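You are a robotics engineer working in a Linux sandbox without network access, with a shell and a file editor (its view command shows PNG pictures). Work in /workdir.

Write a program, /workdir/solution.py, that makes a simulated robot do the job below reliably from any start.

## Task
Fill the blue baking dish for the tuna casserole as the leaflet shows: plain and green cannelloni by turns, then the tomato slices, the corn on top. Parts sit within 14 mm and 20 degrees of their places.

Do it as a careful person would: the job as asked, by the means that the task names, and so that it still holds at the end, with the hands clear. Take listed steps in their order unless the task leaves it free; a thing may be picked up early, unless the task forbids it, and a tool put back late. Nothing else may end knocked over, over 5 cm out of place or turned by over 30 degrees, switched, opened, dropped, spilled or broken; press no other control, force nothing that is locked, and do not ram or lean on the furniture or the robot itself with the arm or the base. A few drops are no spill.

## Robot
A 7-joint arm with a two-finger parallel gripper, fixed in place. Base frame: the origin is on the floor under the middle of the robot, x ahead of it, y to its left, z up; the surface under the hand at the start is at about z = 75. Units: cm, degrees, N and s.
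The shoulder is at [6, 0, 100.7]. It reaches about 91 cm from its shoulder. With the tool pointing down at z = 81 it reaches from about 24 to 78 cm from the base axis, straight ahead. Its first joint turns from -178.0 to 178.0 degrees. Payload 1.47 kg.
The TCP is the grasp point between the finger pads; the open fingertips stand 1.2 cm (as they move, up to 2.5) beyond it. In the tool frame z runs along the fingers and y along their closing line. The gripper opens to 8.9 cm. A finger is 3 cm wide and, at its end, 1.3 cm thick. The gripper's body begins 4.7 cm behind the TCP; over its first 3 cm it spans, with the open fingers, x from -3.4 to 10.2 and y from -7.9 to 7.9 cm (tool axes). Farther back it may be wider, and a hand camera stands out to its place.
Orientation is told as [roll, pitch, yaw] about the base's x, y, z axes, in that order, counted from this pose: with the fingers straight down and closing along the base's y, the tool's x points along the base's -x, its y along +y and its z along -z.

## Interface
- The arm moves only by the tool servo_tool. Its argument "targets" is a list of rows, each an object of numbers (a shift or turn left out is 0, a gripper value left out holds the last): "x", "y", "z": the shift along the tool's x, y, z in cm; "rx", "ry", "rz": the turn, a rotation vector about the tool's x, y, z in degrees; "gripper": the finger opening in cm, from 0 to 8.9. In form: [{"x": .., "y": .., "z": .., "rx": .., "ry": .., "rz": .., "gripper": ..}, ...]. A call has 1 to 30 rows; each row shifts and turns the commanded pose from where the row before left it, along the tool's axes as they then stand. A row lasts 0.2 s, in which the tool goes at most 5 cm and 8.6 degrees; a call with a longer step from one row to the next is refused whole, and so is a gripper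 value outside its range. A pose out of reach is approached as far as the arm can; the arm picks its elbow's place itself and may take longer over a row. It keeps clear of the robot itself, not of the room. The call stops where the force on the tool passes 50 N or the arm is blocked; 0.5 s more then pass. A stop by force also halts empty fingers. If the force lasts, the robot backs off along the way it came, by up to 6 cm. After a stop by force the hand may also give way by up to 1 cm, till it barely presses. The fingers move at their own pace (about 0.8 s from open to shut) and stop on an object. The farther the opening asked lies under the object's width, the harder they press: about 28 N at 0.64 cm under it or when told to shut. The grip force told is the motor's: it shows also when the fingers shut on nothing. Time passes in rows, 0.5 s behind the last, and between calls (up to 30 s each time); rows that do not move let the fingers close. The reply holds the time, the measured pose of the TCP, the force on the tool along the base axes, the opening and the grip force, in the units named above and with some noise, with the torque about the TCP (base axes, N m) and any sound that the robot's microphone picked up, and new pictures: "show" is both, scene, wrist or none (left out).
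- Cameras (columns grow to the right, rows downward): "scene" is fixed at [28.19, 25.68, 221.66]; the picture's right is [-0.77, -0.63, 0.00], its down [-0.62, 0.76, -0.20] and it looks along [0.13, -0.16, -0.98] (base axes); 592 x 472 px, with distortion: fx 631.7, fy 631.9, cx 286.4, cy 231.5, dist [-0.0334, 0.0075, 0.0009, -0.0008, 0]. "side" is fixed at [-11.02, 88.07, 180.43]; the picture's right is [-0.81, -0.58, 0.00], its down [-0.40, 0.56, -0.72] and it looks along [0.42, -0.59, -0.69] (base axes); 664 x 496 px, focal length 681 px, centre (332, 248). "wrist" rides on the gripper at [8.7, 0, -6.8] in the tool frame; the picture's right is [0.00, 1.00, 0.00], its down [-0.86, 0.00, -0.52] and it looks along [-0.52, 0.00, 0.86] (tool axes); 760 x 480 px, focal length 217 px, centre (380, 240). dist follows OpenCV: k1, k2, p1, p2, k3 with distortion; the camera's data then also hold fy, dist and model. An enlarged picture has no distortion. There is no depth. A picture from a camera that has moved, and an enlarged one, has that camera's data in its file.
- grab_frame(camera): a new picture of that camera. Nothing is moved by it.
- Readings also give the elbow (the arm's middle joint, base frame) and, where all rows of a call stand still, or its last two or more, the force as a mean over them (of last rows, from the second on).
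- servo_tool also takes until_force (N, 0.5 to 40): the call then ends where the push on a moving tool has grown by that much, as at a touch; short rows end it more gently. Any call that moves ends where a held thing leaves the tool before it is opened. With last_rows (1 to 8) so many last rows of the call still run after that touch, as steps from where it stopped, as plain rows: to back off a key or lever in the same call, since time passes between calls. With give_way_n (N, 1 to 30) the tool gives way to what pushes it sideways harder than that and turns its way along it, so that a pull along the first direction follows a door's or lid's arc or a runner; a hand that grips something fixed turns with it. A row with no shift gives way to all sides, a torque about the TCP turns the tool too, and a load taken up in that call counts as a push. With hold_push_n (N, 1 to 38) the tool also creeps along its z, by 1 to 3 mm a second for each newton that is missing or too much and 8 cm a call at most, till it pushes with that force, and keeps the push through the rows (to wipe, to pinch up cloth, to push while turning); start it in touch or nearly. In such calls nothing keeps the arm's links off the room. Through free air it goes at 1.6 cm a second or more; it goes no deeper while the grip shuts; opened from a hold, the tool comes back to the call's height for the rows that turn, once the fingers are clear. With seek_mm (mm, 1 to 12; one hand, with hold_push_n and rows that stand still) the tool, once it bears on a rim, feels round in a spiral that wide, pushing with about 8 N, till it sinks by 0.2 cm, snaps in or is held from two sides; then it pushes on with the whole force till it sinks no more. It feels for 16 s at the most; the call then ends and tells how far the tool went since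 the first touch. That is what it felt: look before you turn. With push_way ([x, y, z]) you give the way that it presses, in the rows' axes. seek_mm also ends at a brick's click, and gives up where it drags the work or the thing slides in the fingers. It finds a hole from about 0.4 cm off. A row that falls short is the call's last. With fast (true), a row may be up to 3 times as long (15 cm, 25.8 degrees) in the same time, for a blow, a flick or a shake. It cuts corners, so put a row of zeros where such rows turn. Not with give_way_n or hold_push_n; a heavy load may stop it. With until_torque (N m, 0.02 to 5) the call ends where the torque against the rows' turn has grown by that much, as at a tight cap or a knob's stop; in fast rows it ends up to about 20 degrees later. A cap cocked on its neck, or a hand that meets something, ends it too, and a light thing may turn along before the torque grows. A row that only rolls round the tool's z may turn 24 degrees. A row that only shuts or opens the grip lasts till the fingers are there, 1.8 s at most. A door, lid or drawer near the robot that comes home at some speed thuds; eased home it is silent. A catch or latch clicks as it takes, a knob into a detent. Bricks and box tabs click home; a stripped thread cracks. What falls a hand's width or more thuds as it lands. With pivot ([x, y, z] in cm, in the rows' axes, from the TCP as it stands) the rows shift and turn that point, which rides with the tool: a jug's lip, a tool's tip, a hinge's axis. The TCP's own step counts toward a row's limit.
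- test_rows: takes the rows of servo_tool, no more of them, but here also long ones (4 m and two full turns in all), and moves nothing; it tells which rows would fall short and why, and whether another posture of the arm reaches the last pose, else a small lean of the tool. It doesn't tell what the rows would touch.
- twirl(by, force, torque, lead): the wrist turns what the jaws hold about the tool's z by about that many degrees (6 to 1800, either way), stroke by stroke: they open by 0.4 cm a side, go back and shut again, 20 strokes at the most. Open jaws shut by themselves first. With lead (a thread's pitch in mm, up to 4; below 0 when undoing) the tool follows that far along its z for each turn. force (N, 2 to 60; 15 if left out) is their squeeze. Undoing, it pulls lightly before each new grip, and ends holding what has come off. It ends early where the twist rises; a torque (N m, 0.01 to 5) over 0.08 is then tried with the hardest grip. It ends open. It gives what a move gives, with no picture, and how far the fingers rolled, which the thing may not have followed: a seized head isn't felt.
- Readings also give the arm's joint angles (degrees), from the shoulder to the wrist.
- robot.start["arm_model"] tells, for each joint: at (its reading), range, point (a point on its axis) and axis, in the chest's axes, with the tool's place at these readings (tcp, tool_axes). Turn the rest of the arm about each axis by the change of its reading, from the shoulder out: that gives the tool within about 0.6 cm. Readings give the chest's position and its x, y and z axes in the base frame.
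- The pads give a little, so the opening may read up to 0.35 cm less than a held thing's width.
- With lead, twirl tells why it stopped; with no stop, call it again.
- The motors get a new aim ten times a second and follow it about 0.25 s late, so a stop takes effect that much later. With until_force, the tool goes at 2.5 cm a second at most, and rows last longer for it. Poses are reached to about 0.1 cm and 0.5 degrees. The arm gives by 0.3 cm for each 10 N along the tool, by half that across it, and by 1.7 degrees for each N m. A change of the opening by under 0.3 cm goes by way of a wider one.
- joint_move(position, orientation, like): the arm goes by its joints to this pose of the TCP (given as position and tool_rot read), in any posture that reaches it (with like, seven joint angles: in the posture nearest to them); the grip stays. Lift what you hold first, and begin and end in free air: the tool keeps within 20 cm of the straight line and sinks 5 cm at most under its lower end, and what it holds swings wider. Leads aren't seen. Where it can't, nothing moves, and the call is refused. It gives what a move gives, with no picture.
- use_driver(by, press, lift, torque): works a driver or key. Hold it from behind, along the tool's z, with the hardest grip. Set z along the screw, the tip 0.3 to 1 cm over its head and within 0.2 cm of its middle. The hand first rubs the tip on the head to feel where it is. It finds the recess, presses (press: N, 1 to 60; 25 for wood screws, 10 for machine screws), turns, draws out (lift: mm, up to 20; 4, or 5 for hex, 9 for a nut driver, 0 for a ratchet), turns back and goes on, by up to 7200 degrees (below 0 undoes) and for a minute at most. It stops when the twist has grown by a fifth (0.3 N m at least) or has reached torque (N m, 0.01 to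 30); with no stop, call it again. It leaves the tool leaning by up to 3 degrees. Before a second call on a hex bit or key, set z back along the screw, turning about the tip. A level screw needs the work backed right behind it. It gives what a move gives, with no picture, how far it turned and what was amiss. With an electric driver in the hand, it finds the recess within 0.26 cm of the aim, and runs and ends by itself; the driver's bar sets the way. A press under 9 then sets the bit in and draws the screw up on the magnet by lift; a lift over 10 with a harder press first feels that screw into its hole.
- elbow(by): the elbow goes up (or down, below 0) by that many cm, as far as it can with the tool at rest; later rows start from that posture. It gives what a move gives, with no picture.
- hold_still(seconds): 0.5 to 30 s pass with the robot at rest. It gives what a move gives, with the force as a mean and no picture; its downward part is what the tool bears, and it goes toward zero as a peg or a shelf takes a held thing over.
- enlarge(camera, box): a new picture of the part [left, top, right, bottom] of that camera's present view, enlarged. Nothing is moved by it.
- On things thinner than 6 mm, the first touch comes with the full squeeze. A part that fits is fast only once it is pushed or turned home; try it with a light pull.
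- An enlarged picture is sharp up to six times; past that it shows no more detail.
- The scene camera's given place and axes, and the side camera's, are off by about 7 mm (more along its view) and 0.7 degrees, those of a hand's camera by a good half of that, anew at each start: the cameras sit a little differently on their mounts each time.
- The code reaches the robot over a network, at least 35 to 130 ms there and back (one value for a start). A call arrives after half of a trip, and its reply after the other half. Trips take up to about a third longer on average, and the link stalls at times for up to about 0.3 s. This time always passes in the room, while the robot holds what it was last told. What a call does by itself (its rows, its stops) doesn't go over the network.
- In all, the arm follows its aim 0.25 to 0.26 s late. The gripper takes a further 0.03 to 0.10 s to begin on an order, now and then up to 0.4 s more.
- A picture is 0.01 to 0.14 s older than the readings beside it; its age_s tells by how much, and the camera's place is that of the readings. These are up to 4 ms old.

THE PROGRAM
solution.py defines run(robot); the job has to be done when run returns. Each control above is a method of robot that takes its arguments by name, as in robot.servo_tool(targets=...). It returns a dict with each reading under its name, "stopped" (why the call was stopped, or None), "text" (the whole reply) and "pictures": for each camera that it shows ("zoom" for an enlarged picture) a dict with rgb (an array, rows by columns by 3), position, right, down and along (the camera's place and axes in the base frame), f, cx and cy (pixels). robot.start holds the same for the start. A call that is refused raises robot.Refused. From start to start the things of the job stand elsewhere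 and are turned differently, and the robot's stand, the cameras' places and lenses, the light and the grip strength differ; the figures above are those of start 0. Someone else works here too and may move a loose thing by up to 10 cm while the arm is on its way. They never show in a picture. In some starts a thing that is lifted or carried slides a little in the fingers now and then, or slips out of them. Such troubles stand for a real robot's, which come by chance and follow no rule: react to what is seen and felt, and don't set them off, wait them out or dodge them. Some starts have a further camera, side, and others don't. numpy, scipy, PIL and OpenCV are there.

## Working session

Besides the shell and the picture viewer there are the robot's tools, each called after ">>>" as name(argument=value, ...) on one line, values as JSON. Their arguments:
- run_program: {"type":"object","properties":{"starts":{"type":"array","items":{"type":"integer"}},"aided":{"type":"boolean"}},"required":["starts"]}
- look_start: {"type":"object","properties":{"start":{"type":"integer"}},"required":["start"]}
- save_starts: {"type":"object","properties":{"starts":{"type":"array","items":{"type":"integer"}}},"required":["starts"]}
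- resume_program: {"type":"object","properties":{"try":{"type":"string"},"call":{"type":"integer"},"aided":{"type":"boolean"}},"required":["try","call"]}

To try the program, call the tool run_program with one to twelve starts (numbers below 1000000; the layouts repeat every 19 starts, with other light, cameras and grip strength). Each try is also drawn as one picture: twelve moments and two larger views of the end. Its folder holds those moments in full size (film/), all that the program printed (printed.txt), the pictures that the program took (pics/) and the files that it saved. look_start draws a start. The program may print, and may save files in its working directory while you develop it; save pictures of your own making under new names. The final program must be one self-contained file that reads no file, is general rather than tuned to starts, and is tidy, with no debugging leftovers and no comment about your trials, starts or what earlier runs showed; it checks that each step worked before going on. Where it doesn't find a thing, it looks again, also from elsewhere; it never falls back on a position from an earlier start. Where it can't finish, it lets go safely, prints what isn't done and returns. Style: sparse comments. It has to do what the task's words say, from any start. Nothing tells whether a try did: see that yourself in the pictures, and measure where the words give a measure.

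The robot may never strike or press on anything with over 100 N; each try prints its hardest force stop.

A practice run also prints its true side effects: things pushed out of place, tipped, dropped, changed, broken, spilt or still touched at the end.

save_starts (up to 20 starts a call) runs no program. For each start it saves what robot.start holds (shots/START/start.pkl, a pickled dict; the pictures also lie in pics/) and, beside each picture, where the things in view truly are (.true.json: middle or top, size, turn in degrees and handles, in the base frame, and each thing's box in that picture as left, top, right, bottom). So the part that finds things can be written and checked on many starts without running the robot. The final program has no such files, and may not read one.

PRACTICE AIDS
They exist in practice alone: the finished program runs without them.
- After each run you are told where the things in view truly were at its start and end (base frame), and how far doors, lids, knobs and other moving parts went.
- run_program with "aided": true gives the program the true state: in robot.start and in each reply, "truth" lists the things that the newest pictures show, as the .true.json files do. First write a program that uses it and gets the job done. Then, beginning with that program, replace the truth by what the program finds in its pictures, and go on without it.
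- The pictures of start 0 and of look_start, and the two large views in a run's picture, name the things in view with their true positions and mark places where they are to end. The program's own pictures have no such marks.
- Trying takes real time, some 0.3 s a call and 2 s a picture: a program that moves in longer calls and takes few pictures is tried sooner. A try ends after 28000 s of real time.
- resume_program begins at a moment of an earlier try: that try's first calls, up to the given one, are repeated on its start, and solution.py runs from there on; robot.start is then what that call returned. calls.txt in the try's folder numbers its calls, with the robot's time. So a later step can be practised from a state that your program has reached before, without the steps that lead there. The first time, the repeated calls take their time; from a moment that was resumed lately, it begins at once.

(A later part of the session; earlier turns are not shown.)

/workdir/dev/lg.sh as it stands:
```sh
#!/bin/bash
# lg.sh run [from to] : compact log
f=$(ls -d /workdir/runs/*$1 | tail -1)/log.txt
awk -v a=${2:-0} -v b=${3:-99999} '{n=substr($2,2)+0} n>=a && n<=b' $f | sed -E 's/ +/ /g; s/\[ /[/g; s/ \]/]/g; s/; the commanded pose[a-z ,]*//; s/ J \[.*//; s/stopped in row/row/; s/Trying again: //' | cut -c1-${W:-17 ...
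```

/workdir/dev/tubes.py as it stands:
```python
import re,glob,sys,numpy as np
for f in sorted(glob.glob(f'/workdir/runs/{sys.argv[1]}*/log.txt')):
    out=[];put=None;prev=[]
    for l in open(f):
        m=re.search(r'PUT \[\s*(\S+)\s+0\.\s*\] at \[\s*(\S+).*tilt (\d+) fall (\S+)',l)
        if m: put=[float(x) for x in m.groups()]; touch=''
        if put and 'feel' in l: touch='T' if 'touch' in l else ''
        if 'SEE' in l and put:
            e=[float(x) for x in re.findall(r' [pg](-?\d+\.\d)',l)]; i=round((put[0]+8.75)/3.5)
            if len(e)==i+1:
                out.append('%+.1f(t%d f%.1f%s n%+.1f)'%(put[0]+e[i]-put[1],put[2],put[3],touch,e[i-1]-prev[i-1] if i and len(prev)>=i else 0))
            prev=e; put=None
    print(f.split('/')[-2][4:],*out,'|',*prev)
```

>>> run_program(starts=[77,80,82,83,88,90,92,93,94], aided=true)

```text
start 77: the program ran to its end; ended at 728 s after 398 calls; force stops 0; side effects: none; picture: runs/013_start77/film.png
truly, at the start (base frame, cm): blue baking dish middle [27.0, 47.7, 78.1], turned -45.0 degrees; plain cannelloni middle [-12.2, 60.8, 76.2], turned -134.0 degrees; spinach cannelloni middle [-4.0, 71.9, 77.0], turned -153.0 degrees; plain cannelloni middle [0.6, 61.6, 77.2], turned -43.0 degrees; spinach cannelloni middle [10.3, 71.4, 77.2], turned -42.0 degrees; plain cannelloni middle [3.3, 48.5, 76.4], turned 89.0 degrees; spinach cannelloni middle [14.7, 67.0, 77.2], turned -44.0 degrees; tomato slice middle [21.7, 28.6, 75.5], turned -126.0 degrees; corn wheel middle [47.3, 35.5, 76.7], turned -127.0 degrees; tomato slice middle [36.0, 27.2, 76.3], turned 165.0 degrees; corn wheel middle [42.0, 49.3, 75.9], turned 53.0 degrees; tomato slice middle [30.4, 19.2, 76.3], turned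 -140.0 degrees; corn wheel middle [10.4, 42.6, 75.9], turned 7.0 degrees; tomato slice middle [41.1, 21.3, 76.3], turned 178.0 degrees; corn wheel middle [39.9, 33.4, 76.7], turned -136.0 degrees; tomato slice middle [40.8, 10.6, 76.3], turned 160.0 degrees
truly, at the end (base frame, cm): blue baking dish middle [27.0, 47.7, 78.1], turned -45.0 degrees; plain cannelloni middle [30.6, 43.9, 76.8], turned 134.0 degrees; spinach cannelloni middle [32.8, 41.6, 76.8], turned 134.0 degrees; plain cannelloni middle [26.1, 48.7, 76.8], turned -44.0 degrees; spinach cannelloni middle [28.4, 46.3, 76.8], turned -44.0 degrees; plain cannelloni middle [20.8, 53.9, 76.8], turned 135.0 degrees; spinach cannelloni middle [23.8, 51.1, 76.8], turned -45.0 degrees; tomato slice middle [24.3, 54.4, 78.5], turned -96.0 degrees; corn wheel middle [33.9, 44.2, 79.9], turned -99.0 degrees; tomato slice middle [34.0, 44.7, 78.5], turned -165.0 degrees; corn wheel middle [29.1, 49.5, 79.9], turned 69.0 degrees; tomato slice middle [29.1, 49.6, 78.5], turned -95.0 degrees; corn wheel middle [23.9, 54.5, 79.9], turned -8.0 degrees; tomato slice middle [20.0, 50.4, 78.5], turned -152.0 degrees; corn wheel middle [19.8, 50.5, 79.9], turned -106.0 degrees; tomato slice middle [25.0, 45.6, 78.5], turned -156.0 degrees
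The dish is filled.

start 80: the program ran to its end; ended at 1064 s after 433 calls; force stops 0; side effects: none; picture: runs/013_start80/film.png
truly, at the start (base frame, cm): blue baking dish middle [44.7, 30.0, 78.1], turned -45.0 degrees; plain cannelloni middle [6.8, 46.4, 76.8], turned 106.0 degrees; spinach cannelloni middle [15.1, 56.7, 76.2], turned -46.0 degrees; plain cannelloni middle [19.0, 40.7, 77.2], turned -48.0 degrees; spinach cannelloni middle [24.8, 53.7, 77.2], turned 108.0 degrees; plain cannelloni middle [23.7, 30.6, 76.2], turned 124.0 degrees; spinach cannelloni middle [32.1, 45.7, 77.2], turned 97.0 degrees; tomato slice middle [46.0, 4.1, 76.3], turned 156.0 degrees; corn wheel middle [75.6, 9.5, 76.7], turned 164.0 degrees; tomato slice middle [54.7, 10.0, 76.3], turned 169.0 degrees; corn wheel middle [63.9, 23.4, 76.7], turned -110.0 degrees; tomato slice middle [55.0, -0.7, 76.3], turned -171.0 degrees; corn wheel middle [65.6, 9.9, 76.7], turned 136.0 degrees; tomato slice middle [60.2, 4.5, 76.3], turned -178.0 degrees; corn wheel middle [60.2, 16.2, 76.7], turned 86.0 degrees; tomato slice middle [60.5, -6.2, 76.3], turned 164.0 degrees
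truly, at the end (base frame, cm): blue baking dish middle [44.7, 30.0, 78.1], turned -45.0 degrees; plain cannelloni middle [48.5, 26.3, 76.8], turned 134.0 degrees; spinach cannelloni middle [50.6, 24.1, 76.8], turned -46.0 degrees; plain cannelloni middle [43.5, 31.3, 76.8], turned -44.0 degrees; spinach cannelloni middle [45.7, 28.9, 76.8], turned 136.0 degrees; plain cannelloni middle [38.7, 35.9, 76.8], turned 135.0 degrees; spinach cannelloni middle [41.1, 33.5, 76.8], turned 135.0 degrees; tomato slice middle [41.8, 36.9, 78.5], turned 157.0 degrees; corn wheel middle [47.6, 23.0, 79.9], turned -167.0 degrees; tomato slice middle [51.7, 27.3, 78.5], turned -146.0 degrees; corn wheel middle [41.6, 36.9, 79.9], turned -79.0 degrees; tomato slice middle [37.7, 32.7, 78.5], turned -108.0 degrees; corn wheel middle [46.8, 32.1, 79.9], turned 167.0 degrees; tomato slice middle [46.8, 32.0, 78.5], turned -177.0 degrees; corn wheel middle [51.6, 27.1, 79.9], turned 128.0 degrees; tomato slice middle [42.7, 27.9, 78.5], turned -166.0 degrees
Trying again: there's no room to grasp the green part.
Trying again: there's no room to grasp the green part.
Trying again: there's no room to grasp the green part.
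Trying again: there's no room to grasp the green part.
The dish is filled.

start 82: the program ran to its end; ended at 680 s after 378 calls; force stops 0; side effects: none; picture: runs/013_start82/film.png
truly, at the start (base frame, cm): blue baking dish middle [34.1, 40.6, 78.1], turned -45.0 degrees; plain cannelloni middle [-3.3, 60.3, 76.8], turned 166.0 degrees; spinach cannelloni middle [7.7, 67.7, 77.2], turned 136.0 degrees; plain cannelloni middle [6.2, 52.9, 77.2], turned -42.0 degrees; spinach cannelloni middle [16.8, 66.6, 77.2], turned -45.0 degrees; plain cannelloni middle [12.8, 47.4, 77.2], turned 144.0 degrees; spinach cannelloni middle [24.2, 59.4, 77.2], turned -52.0 degrees; tomato slice middle [26.0, 25.8, 75.5], turned -38.0 degrees; corn wheel middle [51.8, 41.3, 75.9], turned 12.0 degrees; tomato slice middle [44.8, 24.1, 76.3], turned -155.0 degrees; corn wheel middle [63.7, 35.0, 75.9], turned 164.0 degrees; tomato slice middle [40.2, 12.7, 76.3], turned -54.0 degrees; corn wheel middle [55.6, 20.9, 76.7], turned 135.0 degrees; tomato slice middle [50.0, 15.6, 76.3], turned -180.0 degrees; corn wheel middle [61.1, 27.1, 76.7], turned 144.0 degrees; tomato slice middle [46.2, 3.3, 76.3], turned -114.0 degrees
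truly, at the end (base frame, cm): blue baking dish middle [34.1, 40.6, 78.1], turned -45.0 degrees; plain cannelloni middle [37.6, 37.0, 76.8], turned 135.0 degrees; spinach cannelloni middle [40.0, 34.6, 76.8], turned 135.0 degrees; plain cannelloni middle [32.9, 41.8, 76.8], turned -45.0 degrees; spinach cannelloni middle [35.4, 39.3, 76.8], turned -45.0 degrees; plain cannelloni middle [28.3, 46.4, 76.8], turned 134.0 degrees; spinach cannelloni middle [30.5, 44.1, 76.8], turned -46.0 degrees; tomato slice middle [31.2, 47.4, 78.5], turned -113.0 degrees; corn wheel middle [30.8, 47.3, 79.9], turned 27.0 degrees; tomato slice middle [41.0, 37.9, 78.5], turned -109.0 degrees; corn wheel middle [27.0, 43.6, 79.9], turned 178.0 degrees; tomato slice middle [36.1, 42.5, 78.5], turned -24.0 degrees; corn wheel middle [40.9, 37.6, 79.9], turned 166.0 degrees; tomato slice middle [27.3, 43.4, 78.5], turned -165.0 degrees; corn wheel middle [35.8, 42.5, 79.9], turned 172.0 degrees; tomato slice middle [32.1, 38.4, 78.5], turned -130.0 degrees
The dish is filled.

start 83: the program ran to its end; ended at 705 s after 402 calls; force stops 0; side effects: none; picture: runs/013_start83/film.png
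truly, at the start (base frame, cm): blue baking dish middle [42.5, 6.3, 78.1], turned 180.0 degrees; plain cannelloni middle [36.9, 44.9, 76.8], turned 128.0 degrees; spinach cannelloni middle [53.1, 42.8, 77.1], turned 170.0 degrees; plain cannelloni middle [40.1, 32.4, 77.2], turned -89.0 degrees; spinach cannelloni middle [56.4, 31.6, 77.2], turned -90.0 degrees; plain cannelloni middle [36.0, 20.0, 76.2], turned -99.0 degrees; spinach cannelloni middle [59.8, 16.9, 76.2], turned -1.0 degrees; tomato slice middle [30.0, -10.8, 76.0], turned 92.0 degrees; corn wheel middle [49.5, -6.5, 75.9], turned -153.0 degrees; tomato slice middle [40.7, -16.6, 76.3], turned 124.0 degrees; corn wheel middle [53.1, -19.6, 76.7], turned -62.0 degrees; tomato slice middle [33.4, -24.4, 76.3], turned 144.0 degrees; corn wheel middle [41.9, -7.2, 75.9], turned 116.0 degrees; tomato slice middle [40.7, -24.4, 76.3], turned 137.0 degrees; corn wheel middle [56.9, -33.0, 76.7], turned -91.0 degrees; tomato slice middle [33.4, -32.2, 76.3], turned 119.0 degrees
truly, at the end (base frame, cm): blue baking dish middle [42.5, 6.3, 78.1], turned 180.0 degrees; plain cannelloni middle [47.3, 6.4, 76.8], turned 180.0 degrees; spinach cannelloni middle [50.8, 6.3, 76.8], turned -180.0 degrees; plain cannelloni middle [40.7, 6.2, 76.8], turned -1.0 degrees; spinach cannelloni middle [44.2, 6.4, 76.8], turned 0.0 degrees; plain cannelloni middle [34.0, 6.1, 76.8], turned 0.0 degrees; spinach cannelloni middle [37.4, 6.3, 76.8], turned 0.0 degrees; tomato slice middle [49.2, 9.3, 78.5], turned 152.0 degrees; corn wheel middle [49.3, 9.4, 79.9], turned -154.0 degrees; tomato slice middle [35.6, 9.3, 78.5], turned 123.0 degrees; corn wheel middle [42.4, 9.3, 79.9], turned -32.0 degrees; tomato slice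 middle [35.6, 3.5, 78.5], turned -96.0 degrees; corn wheel middle [35.3, 9.3, 79.9], turned 116.0 degrees; tomato slice middle [42.4, 9.2, 78.5], turned 162.0 degrees; corn wheel middle [35.2, 3.4, 79.9], turned -47.0 degrees; tomato slice middle [42.4, 3.4, 78.5], turned -75.0 degrees
Trying again: the tomato part slipped out.
The dish is filled.

start 88: the program ran to its end; ended at 771 s after 416 calls; force stops 0; side effects: none; picture: runs/013_start88/film.png
truly, at the start (base frame, cm): blue baking dish middle [50.3, 29.0, 78.1], turned -94.0 degrees; plain cannelloni middle [32.3, 64.5, 77.2], turned 91.0 degrees; spinach cannelloni middle [44.4, 67.6, 76.8], turned -108.0 degrees; plain cannelloni middle [39.1, 56.3, 77.2], turned -86.0 degrees; spinach cannelloni middle [52.8, 57.0, 77.2], turned -85.0 degrees; plain cannelloni middle [34.9, 41.6, 76.2], turned 93.0 degrees; spinach cannelloni middle [53.2, 50.8, 77.2], turned -87.0 degrees; tomato slice middle [32.3, 13.0, 76.1], turned -33.0 degrees; corn wheel middle [48.2, -6.1, 76.7], turned -8.0 degrees; tomato slice middle [40.7, 8.4, 76.3], turned 124.0 degrees; corn wheel middle [54.1, 9.2, 76.7], turned 64.0 degrees; tomato slice middle [30.3, 2.7, 76.3], turned -56.0 degrees; corn wheel middle [53.6, 0.3, 76.7], turned -12.0 degrees; tomato slice middle [40.7, 0.6, 76.3], turned 137.0 degrees; corn wheel middle [66.2, -2.4, 75.9], turned -92.0 degrees; tomato slice middle [29.7, -8.5, 76.3], turned 42.0 degrees
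truly, at the end (base frame, cm): blue baking dish middle [50.3, 29.0, 78.1], turned -94.0 degrees; plain cannelloni middle [50.0, 24.1, 76.8], turned 87.0 degrees; spinach cannelloni middle [49.7, 20.7, 76.8], turned -94.0 degrees; plain cannelloni middle [50.5, 30.7, 76.8], turned -93.0 degrees; spinach cannelloni middle [50.1, 27.5, 76.8], turned -94.0 degrees; plain cannelloni middle [50.7, 37.5, 76.8], turned 87.0 degrees; spinach cannelloni middle [50.3, 33.9, 76.8], turned -94.0 degrees; tomato slice middle [52.4, 21.8, 78.5], turned -22.0 degrees; corn wheel middle [52.9, 29.0, 79.9], turned 34.0 degrees; tomato slice middle [53.6, 35.9, 78.5], turned 121.0 degrees; corn wheel middle [53.4, 35.9, 79.9], turned 77.0 degrees; tomato slice middle [47.8, 36.2, 78.5], turned -14.0 degrees; corn wheel middle [52.4, 21.9, 79.9], turned 15.0 degrees; tomato slice middle [52.8, 28.9, 78.5], turned 180.0 degrees; corn wheel middle [47.4, 29.2, 79.9], turned -82.0 degrees; tomato slice middle [47.4, 29.2, 78.5], turned 98.0 degrees
The dish is filled.

start 90: the program ran to its end; ended at 736 s after 408 calls; force stops 0; side effects: none; picture: runs/013_start90/film.png
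truly, at the start (base frame, cm): blue baking dish middle [48.3, -5.0, 78.1], turned -84.0 degrees; plain cannelloni middle [37.8, 27.2, 77.2], turned -88.0 degrees; spinach cannelloni middle [43.1, 34.5, 76.2], turned 96.0 degrees; plain cannelloni middle [37.8, 21.0, 77.2], turned -89.0 degrees; spinach cannelloni middle [51.6, 21.0, 77.2], turned -88.0 degrees; plain cannelloni middle [34.2, 11.2, 77.2], turned 166.0 degrees; spinach cannelloni middle [51.6, 14.8, 77.2], turned -90.0 degrees; tomato slice middle [31.2, -9.3, 75.5], turned -96.0 degrees; corn wheel middle [66.0, -27.2, 75.9], turned -11.0 degrees; tomato slice middle [40.7, -26.6, 76.3], turned 124.0 degrees; corn wheel middle [53.7, -25.7, 76.7], turned 39.0 degrees; tomato slice middle [33.4, -34.4, 76.3], turned 144.0 degrees; corn wheel middle [48.4, -34.4, 76.7], turned 91.0 degrees; tomato slice middle [40.7, -34.4, 76.3], turned 137.0 degrees; corn wheel middle [32.8, -27.0, 76.7], turned -79.0 degrees; tomato slice middle [29.6, -44.4, 76.3], turned 180.0 degrees
truly, at the end (base frame, cm): blue baking dish middle [48.3, -5.0, 78.1], turned -84.0 degrees; plain cannelloni middle [47.9, -3.2, 76.8], turned -85.0 degrees; spinach cannelloni middle [48.4, -6.6, 76.8], turned 96.0 degrees; plain cannelloni middle [48.5, -10.0, 76.8], turned -85.0 degrees; spinach cannelloni middle [47.8, 0.2, 76.8], turned -86.0 degrees; plain cannelloni middle [47.3, 3.4, 76.8], turned 95.0 degrees; spinach cannelloni middle [49.3, -13.2, 76.8], turned -84.0 degrees; tomato slice middle [50.9, 2.4, 78.5], turned -59.0 degrees; corn wheel middle [44.7, 1.8, 79.9], turned 25.0 degrees; tomato slice middle [51.9, -11.4, 78.5], turned -153.0 degrees; corn wheel middle [50.5, 2.4, 79.9], turned 89.0 degrees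; tomato slice middle [44.8, 1.5, 78.5], turned -150.0 degrees; corn wheel middle [50.9, -4.8, 79.9], turned 127.0 degrees; tomato slice middle [51.1, -4.7, 78.5], turned 145.0 degrees; corn wheel middle [51.8, -11.4, 79.9], turned -43.0 degrees; tomato slice middle [45.5, -5.0, 78.5], turned -130.0 degrees
Trying again: the plain part slipped out.
The dish is filled.

start 92: the program ran to its end; ended at 674 s after 380 calls; force stops 0; side effects: none; picture: runs/013_start92/film.png
truly, at the start (base frame, cm): blue baking dish middle [50.8, 1.0, 78.1], turned -92.0 degrees; plain cannelloni middle [30.5, 35.6, 77.2], turned 108.0 degrees; spinach cannelloni middle [51.2, 32.8, 77.2], turned -91.0 degrees; plain cannelloni middle [33.6, 22.5, 77.2], turned -90.0 degrees; spinach cannelloni middle [51.2, 26.6, 77.2], turned -88.0 degrees; plain cannelloni middle [32.8, 6.8, 76.2], turned -132.0 degrees; spinach cannelloni middle [56.0, 22.0, 77.2], turned -91.0 degrees; tomato slice middle [30.2, -19.0, 76.3], turned -122.0 degrees; corn wheel middle [47.0, -20.9, 76.7], turned 104.0 degrees; tomato slice middle [39.3, -20.7, 76.3], turned 122.0 degrees; corn wheel middle [55.1, -25.8, 76.7], turned -166.0 degrees; tomato slice middle [31.7, -28.3, 76.3], turned 142.0 degrees; corn wheel middle [37.7, -9.6, 75.9], turned -58.0 degrees; tomato slice middle [39.0, -28.5, 76.3], turned 135.0 degrees; corn wheel middle [67.4, -24.2, 75.9], turned 103.0 degrees; tomato slice middle [31.5, -36.1, 76.3], turned 117.0 degrees
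truly, at the end (base frame, cm): blue baking dish middle [50.8, 1.0, 78.1], turned -92.0 degrees; plain cannelloni middle [50.7, -3.9, 76.8], turned 89.0 degrees; spinach cannelloni middle [51.0, 5.9, 76.8], turned -92.0 degrees; plain cannelloni middle [50.8, 2.6, 76.8], turned -91.0 degrees; spinach cannelloni middle [50.8, -0.6, 76.8], turned -92.0 degrees; plain cannelloni middle [51.0, 9.6, 76.8], turned -92.0 degrees; spinach cannelloni middle [50.7, -7.1, 76.8], turned -91.0 degrees; tomato slice middle [53.4, -6.0, 78.5], turned -80.0 degrees; corn wheel middle [53.1, -6.0, 79.9], turned 136.0 degrees; tomato slice middle [54.0, 7.9, 78.5], turned 136.0 degrees; corn wheel middle [53.7, 0.7, 79.9], turned -139.0 degrees; tomato slice middle [48.3, 8.0, 78.5], turned -159.0 degrees; corn wheel middle [54.0, 7.9, 79.9], turned -16.0 degrees; tomato slice middle [53.9, 0.7, 78.5], turned -166.0 degrees; corn wheel middle [48.2, 8.0, 79.9], turned 145.0 degrees; tomato slice middle [47.9, 0.9, 78.5], turned 174.0 degrees
The dish is filled.

start 93: the program ran to its end; ended at 783 s after 444 calls; force stops 0; side effects: none; picture: runs/013_start93/film.png
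truly, at the start (base frame, cm): blue baking dish middle [46.3, -9.3, 78.1], turned -88.0 degrees; plain cannelloni middle [31.5, 24.6, 77.2], turned 96.0 degrees; spinach cannelloni middle [68.7, 18.7, 76.2], turned -122.0 degrees; plain cannelloni middle [33.8, 18.2, 77.2], turned -87.0 degrees; spinach cannelloni middle [47.6, 18.6, 77.2], turned -86.0 degrees; plain cannelloni middle [34.0, 12.0, 77.2], turned -88.0 degrees; spinach cannelloni middle [47.7, 12.4, 77.2], turned -88.0 degrees; tomato slice middle [31.8, -15.0, 75.5], turned -64.0 degrees; corn wheel middle [62.7, -48.8, 75.9], turned 29.0 degrees; tomato slice middle [38.4, -33.1, 76.3], turned 126.0 degrees; corn wheel middle [53.2, -31.7, 76.7], turned -71.0 degrees; tomato slice middle [31.4, -41.2, 76.3], turned 146.0 degrees; corn wheel middle [46.9, -34.9, 76.7], turned 177.0 degrees; tomato slice middle [38.7, -40.9, 76.3], turned 139.0 degrees; corn wheel middle [54.0, -45.0, 76.7], turned -79.0 degrees; tomato slice middle [31.7, -49.0, 76.3], turned 121.0 degrees
truly, at the end (base frame, cm): blue baking dish middle [46.3, -9.3, 78.1], turned -88.0 degrees; plain cannelloni middle [46.6, -14.3, 76.8], turned 91.0 degrees; spinach cannelloni middle [46.5, -17.6, 76.8], turned -88.0 degrees; plain cannelloni middle [46.2, -7.6, 76.8], turned -88.0 degrees; spinach cannelloni middle [46.5, -10.9, 76.8], turned -88.0 degrees; plain cannelloni middle [46.0, -0.8, 76.8], turned -88.0 degrees; spinach cannelloni middle [46.3, -3.9, 76.8], turned -88.0 degrees; tomato slice middle [49.1, -2.3, 78.5], turned -44.0 degrees; corn wheel middle [43.3, -9.3, 79.9], turned 44.0 degrees; tomato slice middle [49.4, -15.9, 78.5], turned -171.0 degrees; corn wheel middle [48.7, -2.3, 79.9], turned -39.0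 degrees; tomato slice middle [43.3, -2.6, 78.5], turned -151.0 degrees; corn wheel middle [49.0, -16.2, 79.9], turned -122.0 degrees; tomato slice middle [49.4, -9.3, 78.5], turned -174.0 degrees; corn wheel middle [49.2, -9.3, 79.9], turned -47.0 degrees; tomato slice middle [43.5, -9.3, 78.5], turned 168.0 degrees
Trying again: the corn part slipped out.
The dish is filled.

start 94: the program ran to its end; ended at 678 s after 378 calls; force stops 0; side effects: none; picture: runs/013_start94/film.png
truly, at the start (base frame, cm): blue baking dish middle [41.7, 34.0, 78.1], turned -46.0 degrees; plain cannelloni middle [5.0, 51.7, 76.8], turned -100.0 degrees; spinach cannelloni middle [18.3, 62.2, 76.9], turned -85.0 degrees; plain cannelloni middle [14.6, 42.7, 77.2], turned -43.0 degrees; spinach cannelloni middle [24.3, 52.6, 77.2], turned -42.0 degrees; plain cannelloni middle [18.1, 31.8, 77.1], turned 25.0 degrees; spinach cannelloni middle [28.7, 48.2, 77.2], turned -44.0 degrees; tomato slice middle [40.5, 5.5, 76.0], turned -47.0 degrees; corn wheel middle [28.8, 28.1, 75.9], turned 161.0 degrees; tomato slice middle [51.1, 13.5, 76.3], turned 169.0 degrees; corn wheel middle [63.9, 20.4, 76.7], turned 135.0 degrees; tomato slice middle [51.5, 2.8, 76.3], turned -171.0 degrees; corn wheel middle [36.5, 15.1, 75.9], turned 163.0 degrees; tomato slice middle [56.6, 8.0, 76.3], turned -178.0 degrees; corn wheel middle [69.7, 15.4, 76.7], turned 145.0 degrees; tomato slice middle [59.5, -7.4, 76.1], turned -55.0 degrees
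truly, at the end (base frame, cm): blue baking dish middle [41.7, 34.0, 78.1], turned -46.0 degrees; plain cannelloni middle [45.2, 30.3, 76.8], turned 134.0 degrees; spinach cannelloni middle [47.3, 28.0, 76.8], turned -46.0 degrees; plain cannelloni middle [40.5, 35.4, 76.8], turned -45.0 degrees; spinach cannelloni middle [38.2, 37.6, 76.8], turned -45.0 degrees; plain cannelloni middle [35.9, 40.0, 76.8], turned -46.0 degrees; spinach cannelloni middle [42.9, 33.0, 76.8], turned -46.0 degrees; tomato slice middle [48.2, 31.3, 78.5], turned -18.0 degrees; corn wheel middle [38.8, 41.1, 79.9], turned 146.0 degrees; tomato slice middle [38.9, 41.1, 78.5], turned -161.0 degrees; corn wheel middle [48.4, 31.3, 79.9], turned 163.0 degrees; tomato slice middle [34.9, 36.9, 78.5], turned -127.0 degrees; corn wheel middle [43.6, 36.3, 79.9], turned 149.0 degrees; tomato slice middle [43.7, 36.4, 78.5], turned -134.0 degrees; corn wheel middle [34.6, 37.1, 79.9], turned -155.0 degrees; tomato slice middle [39.5, 32.1, 78.5], turned 3.0 degrees
The dish is filled.
```

```bash
cd /workdir; python dev/tubes.py 013; ls runs/013_start80; dev/lg.sh start80 | grep -v "held change\|over:\|grip " | head -60; for r in runs/013*; do tail -1 $r/log.txt; grep -h "SEE" $r/log.txt | awk '{k=substr($4,1,1)} k=="t"||k=="c"{l[k]=$0} END{print l["t"]; print l["c"]}' | cut -c12-; done
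```

```text
start77 -0.4(t0 f0.2T n+0.0) +0.3(t0 f2.0 n+0.0) +0.0(t0 f2.0 n+0.0) +0.2(t0 f2.0 n+0.0) +0.1(t0 f1.6 n+0.0) +0.1(t4 f2.2 n-0.1) | -0.0 0.6 0.3 0.2 -0.1 -0.3
start80 -0.1(t0 f0.0T n+0.0) -0.1(t0 f1.8 n+0.0) -0.1(t0 f2.0 n+0.1) -0.2(t0 f1.8 n+0.0) +0.4(t0 f2.0 n+0.1) +0.0(t4 f1.6 n-0.1) | 0.3 0.3 -0.0 -0.3 0.0 -0.4
start82 +0.2(t4 f0.4 n+0.0) -0.1(t0 f1.8 n-0.1) +0.0(t0 f1.8 n+0.0) +0.2(t0 f2.0 n+0.0) +0.0(t0 f2.0 n+0.0) +0.0(t4 f2.0 n+0.0) | 0.5 0.2 0.1 0.1 -0.2 -0.4
start83 -0.1(t4 f0.0T n+0.0) -0.1(t0 f2.0 n+0.0) -0.2(t0 f2.0 n+0.0) -0.0(t0 f1.8 n+0.1) -0.1(t0 f2.0 n+0.0) +0.0(t4 f2.0 n+0.0) | 0.3 0.2 -0.0 -0.1 -0.4 -0.4
start88 -0.1(t4 f0.4 n+0.0) +0.0(t0 f1.6 n+0.0) -0.1(t0 f1.8 n+0.0) -0.2(t0 f2.0 n+0.0) -0.1(t0 f2.0 n+0.1) -0.1(t4 f2.2 n+0.0) | 0.3 0.3 0.0 -0.3 -0.4 -0.5
start90 -0.1(t4 f0.4 n+0.0) +0.0(t0 f2.0 n+0.0) -0.2(t0 f1.8T n-0.2) -0.0(t0 f1.8 n+0.0) -0.0(t0 f1.8 n+0.0) -0.1(t7 f2.2 n+0.1) | 0.3 0.1 -0.1 -0.1 -0.2 -0.5
start92 -0.2(t4 f0.2 n+0.0) +0.1(t0 f1.6 n+0.0) -0.0(t0 f1.8 n+0.0) -0.1(t0 f2.2 n+0.0) -0.0(t0 f2.0 n+0.1) -0.2(t0 f2.0 n+0.0) | 0.2 0.4 0.1 -0.1 -0.3 -0.6
start93 -0.1(t4 f0.2T n+0.0) -0.4(t0 f2.0 n-0.1) -0.1(t0 f1.8 n+0.0) -0.1(t0 f1.8 n+0.0) -0.0(t0 f1.8 n+0.0) +0.0(t0 f2.0 n+0.0) | 0.2 -0.1 0.0 -0.2 -0.3 -0.4
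start94 +0.1(t4 f0.4 n+0.0) -0.1(t0 f1.8 n-0.1) -0.1(t0 f2.0 n+0.1) -0.0(t0 f1.8 n-0.1) +0.2(t0 f1.8 n+0.0) +0.0(t7 f2.2 n+0.0) | 0.4 0.3 -0.0 -0.1 -0.1 -0.4
calls.txt
film
film.png
log.txt
looks.pkl
pics
printed.txt
solution.py
 28 #17 READY mount [-0.16 -0.19 0.1 -0.81 -0.03 -0.01] dish [44.74 30.11] -45 leaflet [51.74 45.11] -44 {'plain': 3, 'green': 3, 'tomato': 6, 'corn': 6}
 52 #19 SEE
 61 #23 PICK plain [-15.24 -14.13 1.36] err [0.43 -0.06 -0.16] yaw -0 tilt 1/0 post [36. -26. -4. 6.] 4.9
 68 #26 feel short -0.02 off [-0.06 -0.03] F [-0.6, -0.4, -0.1] 
 75 #33 PUT [-8.75 0.] at [-8.3 -0. 1.8] tilt 0 fall 0.0 held [-0.12 -0.05 1.99] post [49. -2. -5. 5.]
 82 #34 feel short 0.64 off [0.03 -0.22] F [0.3, 0.7, 1.0] touch
 86 #38 SEE p0.3,-0.1,-0.0/0(0.3)
 95 #42 PICK green [-19.97 2.19 2.3] err [0.13 -0.11 -0.1] yaw 1 tilt 0/0 post [53. -53. 0. 0.] 4.9
 103 #45 feel short 0.01 off [0.07 0.03] F [0.8, -0.1, 0.0] 
 112 #52 PUT [-5.25 0.] at [-4.98 0. 3.6] tilt 0 fall 1.8 held [0.03 -0.06 2.] post [49. 2. 0. -0.]
 117 #53 feel short 0.02 off [-0.01 0.01] F [-0.1, 0.3, -0.9] 
 121 #57 SEE p0.3,-0.1,-0.0/0(0.3) g0.2,-0.2,-0.0/2(0.2)
 131 #61 PICK plain [-25.71 -10.57 2.24] err [0.17 -0.01 -0.04] yaw -0 tilt 0/0 post [43. -30. 0. 0.] 4.9
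 138 #64 feel short -0.08 off [-0.05 -0.03] F [-0.5, 0.8, -0.5] 
 146 #71 PUT [-1.75 0.] at [-1.66 -0. 3.8] tilt 0 fall 2.0 held [0.11 -0.03 1.91] post [49. 5. 1. 0.]
 150 #72 feel short -0.13 off [0.09 -0.09] F [0.2, 0.3, -1.3] 
 155 #76 SEE p0.3,-0.1,-0.0/0(0.3) g0.3,-0.2,-0.0/3(0.2) p-0.0,0.1,-0.0/0(0.1)
 166 #80 PICK green [-30.76 2.74 2.3] err [0.17 -0.07 -0.1] yaw 0 tilt 0/0 post [57. -52. 0. 0.] 4.9
 172 #83 feel short -0.06 off [-0.05 -0.12] F [-0.1, -0.1, 0.5] 
 183 #90 PUT [1.75 0.] at [1.66 -0. 3.6] tilt 0 fall 1.8 held [0.13 -0.05 1.96] post [49. 10. 0. 0.]
 187 #91 feel short -0.14 off [-0.02 -0.11] F [-0.5, -0.2, -1.3] 
 192 #95 SEE p0.3,-0.1,-0.0/0(0.3) g0.3,-0.2,-0.0/4(0.2) p-0.0,0.0,-0.0/3(0.1) g-0.3,-0.1,-0.0/3(0.3)
 203 #99 PICK plain [-38.42 -15.18 1.87] err [0.12 -0.12 -0.08] yaw 1 tilt 6/12 post [47. -71. 5. 2.] 4.9
 209 #102 feel short -0.02 off [0.01 -0.06] F [0.2, 0.2, 0.2] 
 218 #109 PUT [5.25 0.] at [4.98 -0. 3.8] tilt 0 fall 2.0 held [0.03 -0.04 1.93] post [50. 13. 0. 0.]
 223 #110 feel short -0.05 off [0.08 0.07] F [-0.5, 0.1, -1.3] 
 227 #114 SEE p0.3,-0.1,-0.0/0(0.3) g0.3,-0.2,-0.0/5(0.2) p-0.0,0.1,-0.0/2(0.1) g-0.2,-0.1,-0.0/1(0.3) p0.1,-0.0,-0.0/0(0.1)
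 240 #118 PICK green [-39.82 -2.05 1.17] err [0.15 -0.03 0.03] yaw 0 tilt 1/0 post [58. -36. 0. 0.] 4.9
 246 #121 feel short 0.16 off [-0.01 -0.02] F [-0.2, 0.3, -0.1] touch
 256 #129 PUT [8.75 0.] at [8.35 0. 3.4] tilt 4 fall 1.6 held [0.1 -0.03 2.35] post [51. 17. 3. -2.]
 261 #130 feel short 0.05 off [-0.03 -0.05] F [0.7, 0.2, -0.9] 
 265 #134 SEE p0.3,-0.1,-0.0/0(0.3) g0.3,-0.2,-0.0/4(0.2) p-0.0,0.0,-0.0/2(0.1) g-0.3,-0.1,-0.0/1(0.3) p0.0,-0.0,-0.0/0(0.1) g-0.4,0.2,0.3/43(0.4)
 265 #134 >> there's no room to grasp the green part.
 288 #136 SEE p0.3,-0.1,-0.0/1(0.3) g0.3,-0.2,-0.0/4(0.2) p0.0,0.0,-0.0/3(0.1) g-0.2,-0.1,-0.0/1(0.3) p0.0,-0.0,-0.0/0(0.1) g-0.4,0.2,0.3/42(0.4)
 288 #136 >> there's no room to grasp the green part.
 310 #138 SEE p0.3,-0.1,-0.0/0(0.3) g0.3,-0.2,-0.0/4(0.2) p0.0,0.0,-0.0/4(0.1) g-0.2,-0.1,-0.0/1(0.3) p0.0,-0.0,-0.0/0(0.1) g-0.4,0.2,0.3/42(0.4)
 310 #138 >> there's no room to grasp the green part.
 331 #140 SEE p0.3,-0.1,-0.0/1(0.3) g0.3,-0.2,-0.0/4(0.2) p-0.0,0.0,-0.0/2(0.1) g-0.2,-0.1,-0.0/2(0.3) p0.0,-0.0,-0.0/0(0.1) g-0.4,0.2,0.3/43(0.4)
 331 #140 >> there's no room to grasp the green part.
 351 #142 SEE p0.3,-0.1,-0.0/0(0.3) g0.3,-0.2,-0.0/4(0.2) p0.0,0.0,-0.0/2(0.1) g-0.2,-0.1,-0.0/2(0.3) p0.0,-0.0,-0.0/0(0.1) g-0.4,0.2,0.3/42(0.4)
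 351 #142 >> there's no room to grasp the green part.
 371 #144 SEE p0.3,-0.1,-0.0/0(0.3) g0.3,-0.2,-0.0/4(0.2) p0.0,0.0,-0.0/4(0.1) g-0.2,-0.1,-0.0/2(0.3) p0.0,-0.0,-0.0/0(0.1) g-0.4,0.2,0.3/42(0.4)
 371 #144 >> there's no room to grasp the green part.
 394 #146 SEE p0.3,-0.1,-0.0/0(0.3) g0.3,-0.2,-0.0/5(0.2) p-0.0,0.0,-0.0/2(0.1) g-0.3,-0.1,-0.0/1(0.3) p0.0,-0.0,-0.0/0(0.1) g-0.4,0.2,0.3/42(0.4)
 394 #146 >> there's no room to grasp the green part.
 413 #148 SEE p0.3,-0.1,-0.0/0(0.3) g0.3,-0.2,-0.0/4(0.2) p-0.0,0.0,-0.0/2(0.1) g-0.3,-0.1,-0.0/2(0.3) p0.0,-0.0,-0.0/0(0.1) g-0.4,0.2,0.3/42(0.4)
 413 #148 >> there's no room to grasp the green part.
 434 #150 SEE p0.3,-0.1,-0.0/0(0.3) g0.3,-0.2,-0.0/3(0.2) p0.0,0.0,-0.0/3(0.1) g-0.2,-0.1,-0.0/1(0.3) p0.0,-0.0,-0.0/1(0.1) g-0.4,0.2,0.3/42(0.4)
 434 #150 >> there's no room to grasp the green part.
 458 #152 SEE p0.3,-0.1,-0.0/0(0.3) g0.3,-0.2,-0.0/4(0.2) p-0.0,0.0,-0.0/2(0.1) g-0.3,-0.1,-0.0/2(0.3) p0.0,-0.0,-0.0/0(0.1) g-0.4,0.2,0.3/42(0.4)
 458 #152 >> there's no room to grasp the green part.
 478 #154 SEE p0.3,-0.1,-0.0/0(0.3) g0.3,-0.2,-0.0/5(0.2) p0.0,0.0,-0.0/2(0.1) g-0.3,-0.2,-0.0/4(0.3) p0.0,-0.0,-0.0/0(0.1) g-0.4,0.2,0.3/42(0.4)
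 478 #154 >> there's no room to grasp the green part.
 501 #156 SEE p0.3,-0.1,-0.0/0(0.3) g0.3,-0.2,-0.0/4(0.2) p0.0,0.0,-0.0/3(0.1) g-0.2,-0.1,-0.0/1(0.3) p0.0,-0.0,-0.0/0(0.1) g-0.4,0.2,0.3/42(0.4)
 501 #156 >> there's no room to grasp the green part.
 523 #158 SEE p0.3,-0.1,-0.0/1(0.3) g0.3,-0.2,-0.0/4(0.2) p0.0,0.1,-0.0/2(0.1) g-0.2,-0.1,-0.0/1(0.3) p0.0,-0.0,-0.0/1(0.1) g-0.4,0.2,0.3/42(0.4)
 523 #158 >> there's no room to grasp the green part.
 546 #160 SEE p0.3,-0.1,-0.0/0(0.3) g0.3,-0.2,-0.0/4(0.2) p-0.0,0.0,-0.0/2(0.1) g-0.3,-0.1,-0.0/1(0.3) p0.0,-0.0,-0.0/1(0.1) g-0.4,0.2,0.3/42(0.4)
 546 #160 >> there's no room to grasp the green part.
 570 #162 SEE p0.3,-0.1,-0.0/0(0.3) g0.3,-0.2,-0.0/4(0.2) p0.0,0.0,-0.0/3(0.1) g-0.2,-0.1,-0.0/2(0.3) p0.0,-0.0,-0.0/1(0.1) g-0.4,0.2,0.3/42(0.4)
  728 #399 END cpu 134
SEE t-0.1,-0.4,0.0/7(0.3) t-0.0,-0.3,0.0/6(0.1) t-0.2,-0.3,0.0/1 t0.2,-0.1,0.0/5(0.4) t0.1,0.0,0.0/1(0.1) t0.1,-0.1,0.0/5(0.0)
SEE c-0.2,-0.3,0.0/1(0.3) c0.2,-0.3,0.0/1 c0.1,-0.3,0.0/1 c0.0,-0.2,0.0/2(0.2) c0.2,-0.1,0.0/2(0.2) c0.3,-0.4,0.0/1(0.5)
 1064 #434 END cpu 463
SEE t-0.1,-0.5,0.0/5(0.3) t0.0,-0.3,0.0/4(0.1) t-0.0,-0.1,0.0/3 t-0.0,0.0,0.0/3(0.1) t0.1,0.1,0.0/1(0.1) t-0.0,0.2,0.0/4(0.3)
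SEE c-0.1,-0.3,0.0/1 c0.1,-0.2,0.0/1 c-0.0,-0.1,0.0/1(0.1) c-0.0,-0.2,0.0/1(0.1) c0.0,0.2,0.0/1(0.2) c-0.2,-0.0,0.0/1(0.1)
  680 #379 END cpu 120
SEE t0.0,-0.2,0.0/6(0.2) t0.1,-0.4,0.0/4(0.2) t-0.1,-0.2,0.0/1 t0.0,-0.2,0.0/5(0.2) t0.1,-0.1,0.0/1(0.1) t-0.1,0.1,0.0/4(0.3)
SEE c-0.1,-0.1,0.0/1(0.2) c0.0,-0.2,0.0/1 c-0.1,-0.1,0.0/1 c-0.0,-0.4,0.0/1(0.4) c-0.1,-0.2,0.0/2(0.3) c-0.1,-0.1,0.0/1(0.1)
  705 #403 END cpu 107
SEE t-0.0,-0.2,0.0/5(0.1) t-0.1,-0.3,0.0/3(0.1) t-0.2,-0.2,0.0/1 t-0.1,0.1,0.0/5(0.2) t-0.0,0.1,0.0/1(0.1) t-0.2,0.1,0.0/3(0.4)
SEE c-0.3,-0.2,0.0/1(0.3) c0.0,-0.3,0.0/2 c-0.0,-0.2,0.0/2 c-0.1,0.1,0.0/2(0.3) c-0.1,0.1,0.0/1(0.2) c-0.2,0.2,0.0/3(0.4)
  770 #417 END cpu 150
SEE t-0.2,-0.3,0.0/6(0.2) t-0.0,-0.3,0.0/5(0.1) t-0.3,-0.4,0.0/3 t-0.3,0.1,0.0/6(0.1) t-0.1,-0.3,0.0/0(0.3) t0.1,-0.2,0.0/6(0.2)
SEE c-0.1,-0.3,0.0/1 c-0.1,-0.2,0.0/1(0.1) c-0.2,-0.2,0.0/1 c-0.1,-0.1,0.0/0(0.2) c-0.2,-0.2,0.0/2(0.3) c-0.1,-0.2,0.0/0(0.2)
  736 #409 END cpu 156
SEE t-0.0,-0.3,0.0/5(0.2) t-0.2,-0.2,0.0/2(0.3) t-0.1,-0.4,0.0/3 t-0.2,0.4,0.0/3(0.4) t0.1,0.0,0.0/1(0.0) t-0.1,0.1,0.0/5(0.3)
SEE c-0.2,-0.2,0.0/0(0.2) c-0.2,-0.4,0.0/1 c-0.1,-0.3,0.0/0 c-0.1,0.1,0.0/2(0.2) c0.1,-0.2,0.0/3(0.2) c-0.3,0.1,0.0/0(0.3)
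  674 #381 END cpu 112
SEE t-0.0,-0.2,0.0/6(0.1) t0.2,-0.3,0.0/5(0.2) t-0.1,-0.5,0.0/4 t-0.1,0.1,0.0/5(0.2) t0.2,0.2,0.0/1(0.4) t0.0,-0.0,0.0/4(0.1)
SEE c0.1,-0.0,0.0/1(0.1) c0.2,-0.3,0.0/1 c0.0,-0.4,0.0/0 c0.0,0.1,0.0/2(0.2) c0.2,0.0,0.0/2(0.2) c-0.1,-0.3,0.0/1(0.3)
  783 #445 END cpu 140
SEE t0.0,-0.3,0.0/5(0.2) t-0.1,-0.2,0.0/3(0.1) t0.1,-0.3,0.0/3 t-0.0,0.1,0.0/7(0.3) t0.1,0.2,0.0/1(0.2) t-0.2,-0.1,0.0/4(0.3)
SEE c-0.0,-0.2,0.0/1 c-0.1,-0.3,0.0/1(0.2) c0.1,-0.3,0.0/1 c0.0,-0.2,0.0/1(0.2) c0.1,0.1,0.0/2(0.1) c-0.0,-0.3,0.0/2(0.3)
  678 #379 END cpu 133
SEE t0.0,-0.3,0.0/5(0.2) t-0.1,-0.3,0.0/4(0.2) t0.0,-0.2,0.0/3 t-0.1,0.1,0.0/4(0.1) t-0.3,0.3,0.0/2(0.5) t-0.3,-0.2,0.0/4(0.5)
SEE c-0.1,-0.2,0.0/2(0.2) c-0.1,-0.0,0.0/0 c0.1,-0.0,0.0/1 c-0.0,0.0,0.0/2(0.1) c-0.2,0.1,0.0/2(0.4) c-0.3,0.1,0.0/1(0.4)
```

```bash
cd /workdir && cat dev/lk.py; cat dev/ev3.py; cat dev/sh3.py; ls runs/013_start80/pics | head -80 | tr '\n' ' '; dev/lg.sh start80 160 200 | grep -v "held change\|over:\|grip "
```

```text
from sol import *
import pickle,json,glob,sys,os
np.set_printoptions(precision=2,suppress=True,linewidth=200)
KN={'plain':'plain','spina':'green','tomat':'tomato','corn ':'corn','blue ':'dish'}
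COL={'plain':(255,255,160),'corn':(255,190,0),'green':(0,200,0),'tomato':(255,0,0),'dish':(0,60,255),'white':(190,190,190),'brown':(110,60,30)}
def rundir(r): return glob.glob(f'/workdir/runs/*{r}')[-1] if not os.path.isdir(str(r)) else r
def looks(r):
    L=pickle.load(open(rundir(r)+'/looks.pkl','rb')); F=sorted(glob.glob(rundir(r)+'/pics/*_wrist.png'),key=lambda f:int(os.path.basename(f).split('_')[0]))[1:]
    for l,f in zip(L,F): l['file']=f[:-4]
    return L
def getview(r,L):
    f=L['file']; p=json.load(open(f+'.json')); p['rgb']=cv2.imread(f+'.png')[...,::-1]
    w=View(p,Pose(L['p'],L['R']),L['opening'],L['mount'],L['wood']); w.things=[Pose(a,x,k) for k,a,x in L['things']]; w.truth=L['truth']; w.call=L['call']
    w.held=L['held'] and Pose(L['held'][1],L['held'][2],L['held'][0]); return w
def at(r,call): return getview(r,[L for L in looks(r) if L['call']<=call][-1])
def classes(w):
    o=sum(w.maps[k][...,None]*np.array(c) for k,c in COL.items()); o=o*(1-.6*w.hand[...,None])+w.hand[...,None]*(60,0,60)
    return np.clip(o,0,255).astype(np.uint8)[...,::-1].copy()
def draw(w,things=(),z=2,cls=False,box=None,edges=False):
    im=cv2.resize(classes(w) if cls else w.rgb.astype(np.uint8)[...,::-1].copy(),None,fx=z,fy=z,interpolation=cv2.INTER_CUBIC)
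    P=lambda p: tuple(np.int32(np.round((np.clip(p,-99,9999)+.5)*z-.5)))
    for t in things:
        if t.kind=='leaflet': continue
        for p in outline(w,t)[1]: cv2.circle(im,P(p),1,(255,0,255),-1)
        if edges:
            for p in find_edges(w,t,w.hand,.25)[1]: cv2.circle(im,P(p),1,(255,255,0),-1)
    if box: im=im[box[1]*z:box[3]*z,box[0]*z:box[2]*z].copy()
    cv2.putText(im,str(w.call),(4,20),0,.7,(255,0,255),2)
    return im
def sheet(ims,cols,wd=700,out='/workdir/view/a.png'):
    ims=[cv2.resize(i,(wd,int(wd*ims[0].shape[0]/ims[0].shape[1])),interpolation=cv2.INTER_AREA) for i in ims]
    while len(ims)%cols: ims.append(ims[0]*0)
    cv2.imwrite(out,np.vstack([np.hstack(ims[i:i+cols]) for i in range(0,len(ims),cols)]))
def truths(w):
    out=[]
    for t in w.truth or []:
        k=KN.get(t['name'][:5])
        if not k: continue
        p=lying(t['centre'],t['yaw']+(90 if k in TUBES else 0),k); p.t=t
        if k=='dish': p.at[2]=75
        out.append(p)
    return out
if __name__=='__main__':
    r=sys.argv[1]; ws=[at(r,int(c)) for c in sys.argv[2:]]
    sheet([draw(w,w.things) for w in ws],min(len(ws),3 if len(ws)>4 else 2),600 if len(ws)>4 else 760)
from lk import *
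import time
from multiprocessing import Pool
def fill(w,p):
    m=np.zeros(w.hand.shape,np.float32); w.paint(m,p.world(corners(p.kind)*.8)); m*=1-w.hand
    return float((w.maps[p.kind]*m).sum()/max(m.sum(),1))
def job(a):
    r,i=a; L=looks(r)[i]; w=getview(r,L); T=truths(w); dish=[t for t in w.things if t.kind=='dish']; lf=[t for t in w.things if t.kind=='leaflet']
    if not dish or not lf or w.held or not L['mount'].any(): return []
    dish=dish[0]; out=[]; t0=time.time()
    inside=flat_distance(w.tool.at,dish.at)<9
    placed=[t for t in w.things if t.kind in SIZE and within(dish,t.at)]
    kinds=[k for k in SIZE] if not inside else (['corn'] if any(t.kind=='corn' for t in placed) else ['tomato'] if any(t.kind=='tomato' for t in placed) else list(TUBES))
    covers=[replace(dish,kind='rim')] if inside else [dish,lf[0]]; hid=w.hidden(covers)
    far=w.tool.at[2]>100; mid,rad=(dish.at,65 if far else 17) if inside or far else (w.tool.world((0,0,8)),17)
    for k in kinds:
        base=75+({'corn':4.0,'tomato':3.0}.get(k,.64) if inside else .5)
        F=[p for p in find_parts(w,k,mid,rad,base,covers) if within(dish,p.at)==inside and flat_distance(p.at,SHOULDER)<92]
        for p in F:
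            t=min((t for t in T if t.kind==k),key=lambda t:flat_distance(t.at,p.at),default=None); d=flat_distance(t.at,p.at) if t else 99
            e=[find_edges(w,p,hid,.25)]; sh=fit_part(p,[w],covers,reaches=(.25,))[1]
            out.append(dict(r=r,call=w.call,k=k,inside=inside,far=far,d=d,dz=p.at[2]-t.at[2] if t else 0,tilt=p.tilt,tt=t.t['tilt'] if t else 0,fill=fill(w,p),share=sh,p=p,scale=float(w.scale(p.at))))
        for t in T:
            if t.kind==k and within(dish,t.at)==inside and flat_distance(t.at,mid)<rad-5 and w.in_sight(t,hid)>.9 and not any(flat_distance(t.at,p.at)<2.5 for p in F):
                out.append(dict(r=r,call=w.call,k=k,inside=inside,far=far,d=-1,p=t,scale=float(w.scale(t.at))))
    out.append(dict(time=time.time()-t0,far=far)); return out
if __name__=='__main__':
    J=[(os.path.basename(d),i) for pat in sys.argv[2:] for d in sorted(glob.glob(f'/workdir/runs/{pat}*')) if os.path.exists(d+'/looks.pkl') for i in range(0,len(looks(d)),int(sys.argv[1]))]
    with Pool(2) as P: R=sum(P.map(job,J,4),[])
    pickle.dump(R,open('ev3.pkl','wb'))
    tm=[x['time'] for x in R if 'time' in x]; print('views',len(tm),'time mean %.1f max %.1f'%(np.mean(tm),max(tm))); R=[x for x in R if 'k' in x]
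    for ins in (False,True):
      for k in SIZE:
        S=[x for x in R if x['k']==k and x['inside']==ins]; G=[x for x in S if 0<=x['d']<2.5]
        if not G: continue
        q=lambda key,ps,G=G: np.percentile([x[key] for x in G],ps)
        print('in' if ins else 'out',k,'ok',len(G),'miss',sum(x['d']<0 for x in S),'false',sum(x['d']>=2.5 for x in S),'d',q('d',[50,95,100]),'dz',q('dz',[0,5,95,100]),'fill',q('fill',[0,5]),'share',q('share',[0,5]),'tilt>20',sum(x['tilt']>20 and min(x['tt'],180-x['tt'])<12 for x in G))
    print('false:',*['%s#%d %s f%.2f s%.2f sc%.0f t%.0f'%(x['r'][9:],x['call'],x['k'],x['fill'],x['share'],x['scale'],x['tilt']) for x in R if x['d']>=2.5 and (x['k'] in TUBES or x['share']<.85)][:30],sep=' | ')
from lk import *
R=[x for x in pickle.load(open('ev3.pkl','rb')) if 'k' in x]
S=[x for x in R if eval(sys.argv[1])]; print(len(S)); ims=[]
for x in S[:int(sys.argv[2])]:
    w=at(x['r'],x['call']); c=np.clip(w.project(x['p'].at),(110,90),(650,390)).astype(int)
    im=draw(w,[x['p']],2,False,(c[0]-110,c[1]-90,c[0]+110,c[1]+90),True)
    cv2.putText(im,'%s d%.1f s%.2f f%.2f t%.0f'%(x['r'][9:],x['d'],x.get('share',0),x.get('fill',0),x.get('tilt',0)),(60,20),0,.6,(0,0,255),2); ims.append(im)
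sheet(ims,5,300)
000_scene.json 000_scene.png 000_side.json 000_side.png 000_wrist.json 000_wrist.png 005_wrist.json 005_wrist.png 007_wrist.json 007_wrist.png 010_wrist.json 010_wrist.png 012_wrist.json 012_wrist.png 015_wrist.json 015_wrist.png 017_wrist.json 017_wrist.png 020_wrist.json 020_wrist.png 023_wrist.json 023_wrist.png 025_wrist.json 025_wrist.png 028_wrist.json 028_wrist.png 038_wrist.json 038_wrist.png 047_wrist.json 047_wrist.png 050_wrist.json 050_wrist.png 052_wrist.json 052_wrist.png 062_wrist.json 062_wrist.png 071_wrist.json 071_wrist.png 074_wrist.json 074_wrist.png 076_wrist.json 076_wrist.png 086_wrist.json 086_wrist.png 094_wrist.json 094_wrist.png 097_wrist.json 097_wrist.png 099_wrist.json 099_wrist.png 108_wrist.json 108_wrist.png 116_wrist.json 116_wrist.png 119_wrist.json 119_wrist.png 122_wrist.json 122_wrist.png 131_wrist.json 131_wrist.png 138_wrist.json 138_wrist.png 141_wrist.json 141_wrist.png 144_wrist.json 144_wrist.png 154_wrist.json 154_wrist.png 161_wrist.json 161_wrist.png 164_wrist.json 164_wrist.png 167_wrist.json 167_wrist.png 170_wrist.json 170_wrist.png 173_wrist.json 173_wrist.png 176_wrist.json 176_wrist.png  546 #160 SEE p0.3,-0.1,-0.0/0(0.3) g0.3,-0.2,-0.0/4(0.2) p-0.0,0.0,-0.0/2(0.1) g-0.3,-0.1,-0.0/1(0.3) p0.0,-0.0,-0.0/1(0.1) g-0.4,0.2,0.3/42(0.4)
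 546 #160 >> there's no room to grasp the green part.
 570 #162 SEE p0.3,-0.1,-0.0/0(0.3) g0.3,-0.2,-0.0/4(0.2) p0.0,0.0,-0.0/3(0.1) g-0.2,-0.1,-0.0/2(0.3) p0.0,-0.0,-0.0/1(0.1) g-0.4,0.2,0.3/42(0.4)
 570 #162 >> there's no room to grasp the green part.
 590 #164 SEE p0.3,-0.1,-0.0/0(0.3) g0.3,-0.2,-0.0/5(0.2) p0.0,0.0,-0.0/4(0.1) g-0.2,-0.1,-0.0/1(0.3) p0.0,-0.0,-0.0/0(0.1) g-0.4,0.2,0.3/43(0.4)
 590 #164 >> there's no room to grasp the green part.
 611 #166 SEE p0.3,-0.1,-0.0/0(0.3) g0.3,-0.2,-0.0/4(0.2) p-0.0,0.0,-0.0/2(0.1) g-0.3,-0.1,-0.0/1(0.3) p0.0,-0.0,-0.0/1(0.1) g-0.4,0.2,0.3/42(0.4)
 611 #166 >> there's no room to grasp the green part.
 634 #168 SEE p0.3,-0.1,-0.0/0(0.3) g0.3,-0.2,-0.0/4(0.2) p0.0,0.0,-0.0/3(0.1) g-0.2,-0.1,-0.0/1(0.3) p0.0,-0.0,-0.0/0(0.1) g-0.3,0.1,-0.0/3(0.4)
 644 #170 SEE
 651 #174 PICK tomato [19.19 -17.49 1.3] err [0.03 -0.08 0.] yaw 0 tilt 1/0 post [40. 9. 0. 0.] 7.0
 656 #177 feel short 0.46 off [-0.04 0.03] F [-0.7, 0.3, 0.7] touch
 666 #185 PUT [-7. 2.8] at [-6.83 2.88 3.5] tilt 0 fall 0.0 held [0.18 -0.09 1.78] post [51. -30. 2. 1.]
 671 #186 feel short 0.59 off [0.01 0.07] F [0.6, 0.4, 0.1] touch
 676 #190 SEE t-0.1,0.0,0.0/7(0.1)
 683 #194 PICK tomato [21.16 -7.19 1.21] err [-0.01 -0.09 0.09] yaw 0 tilt 2/0 post [50. -12. 0. 0.] 7.0
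 689 #197 feel short 0.52 off [0.1 0.03] F [-0.1, -0.3, 0.9] touch
```

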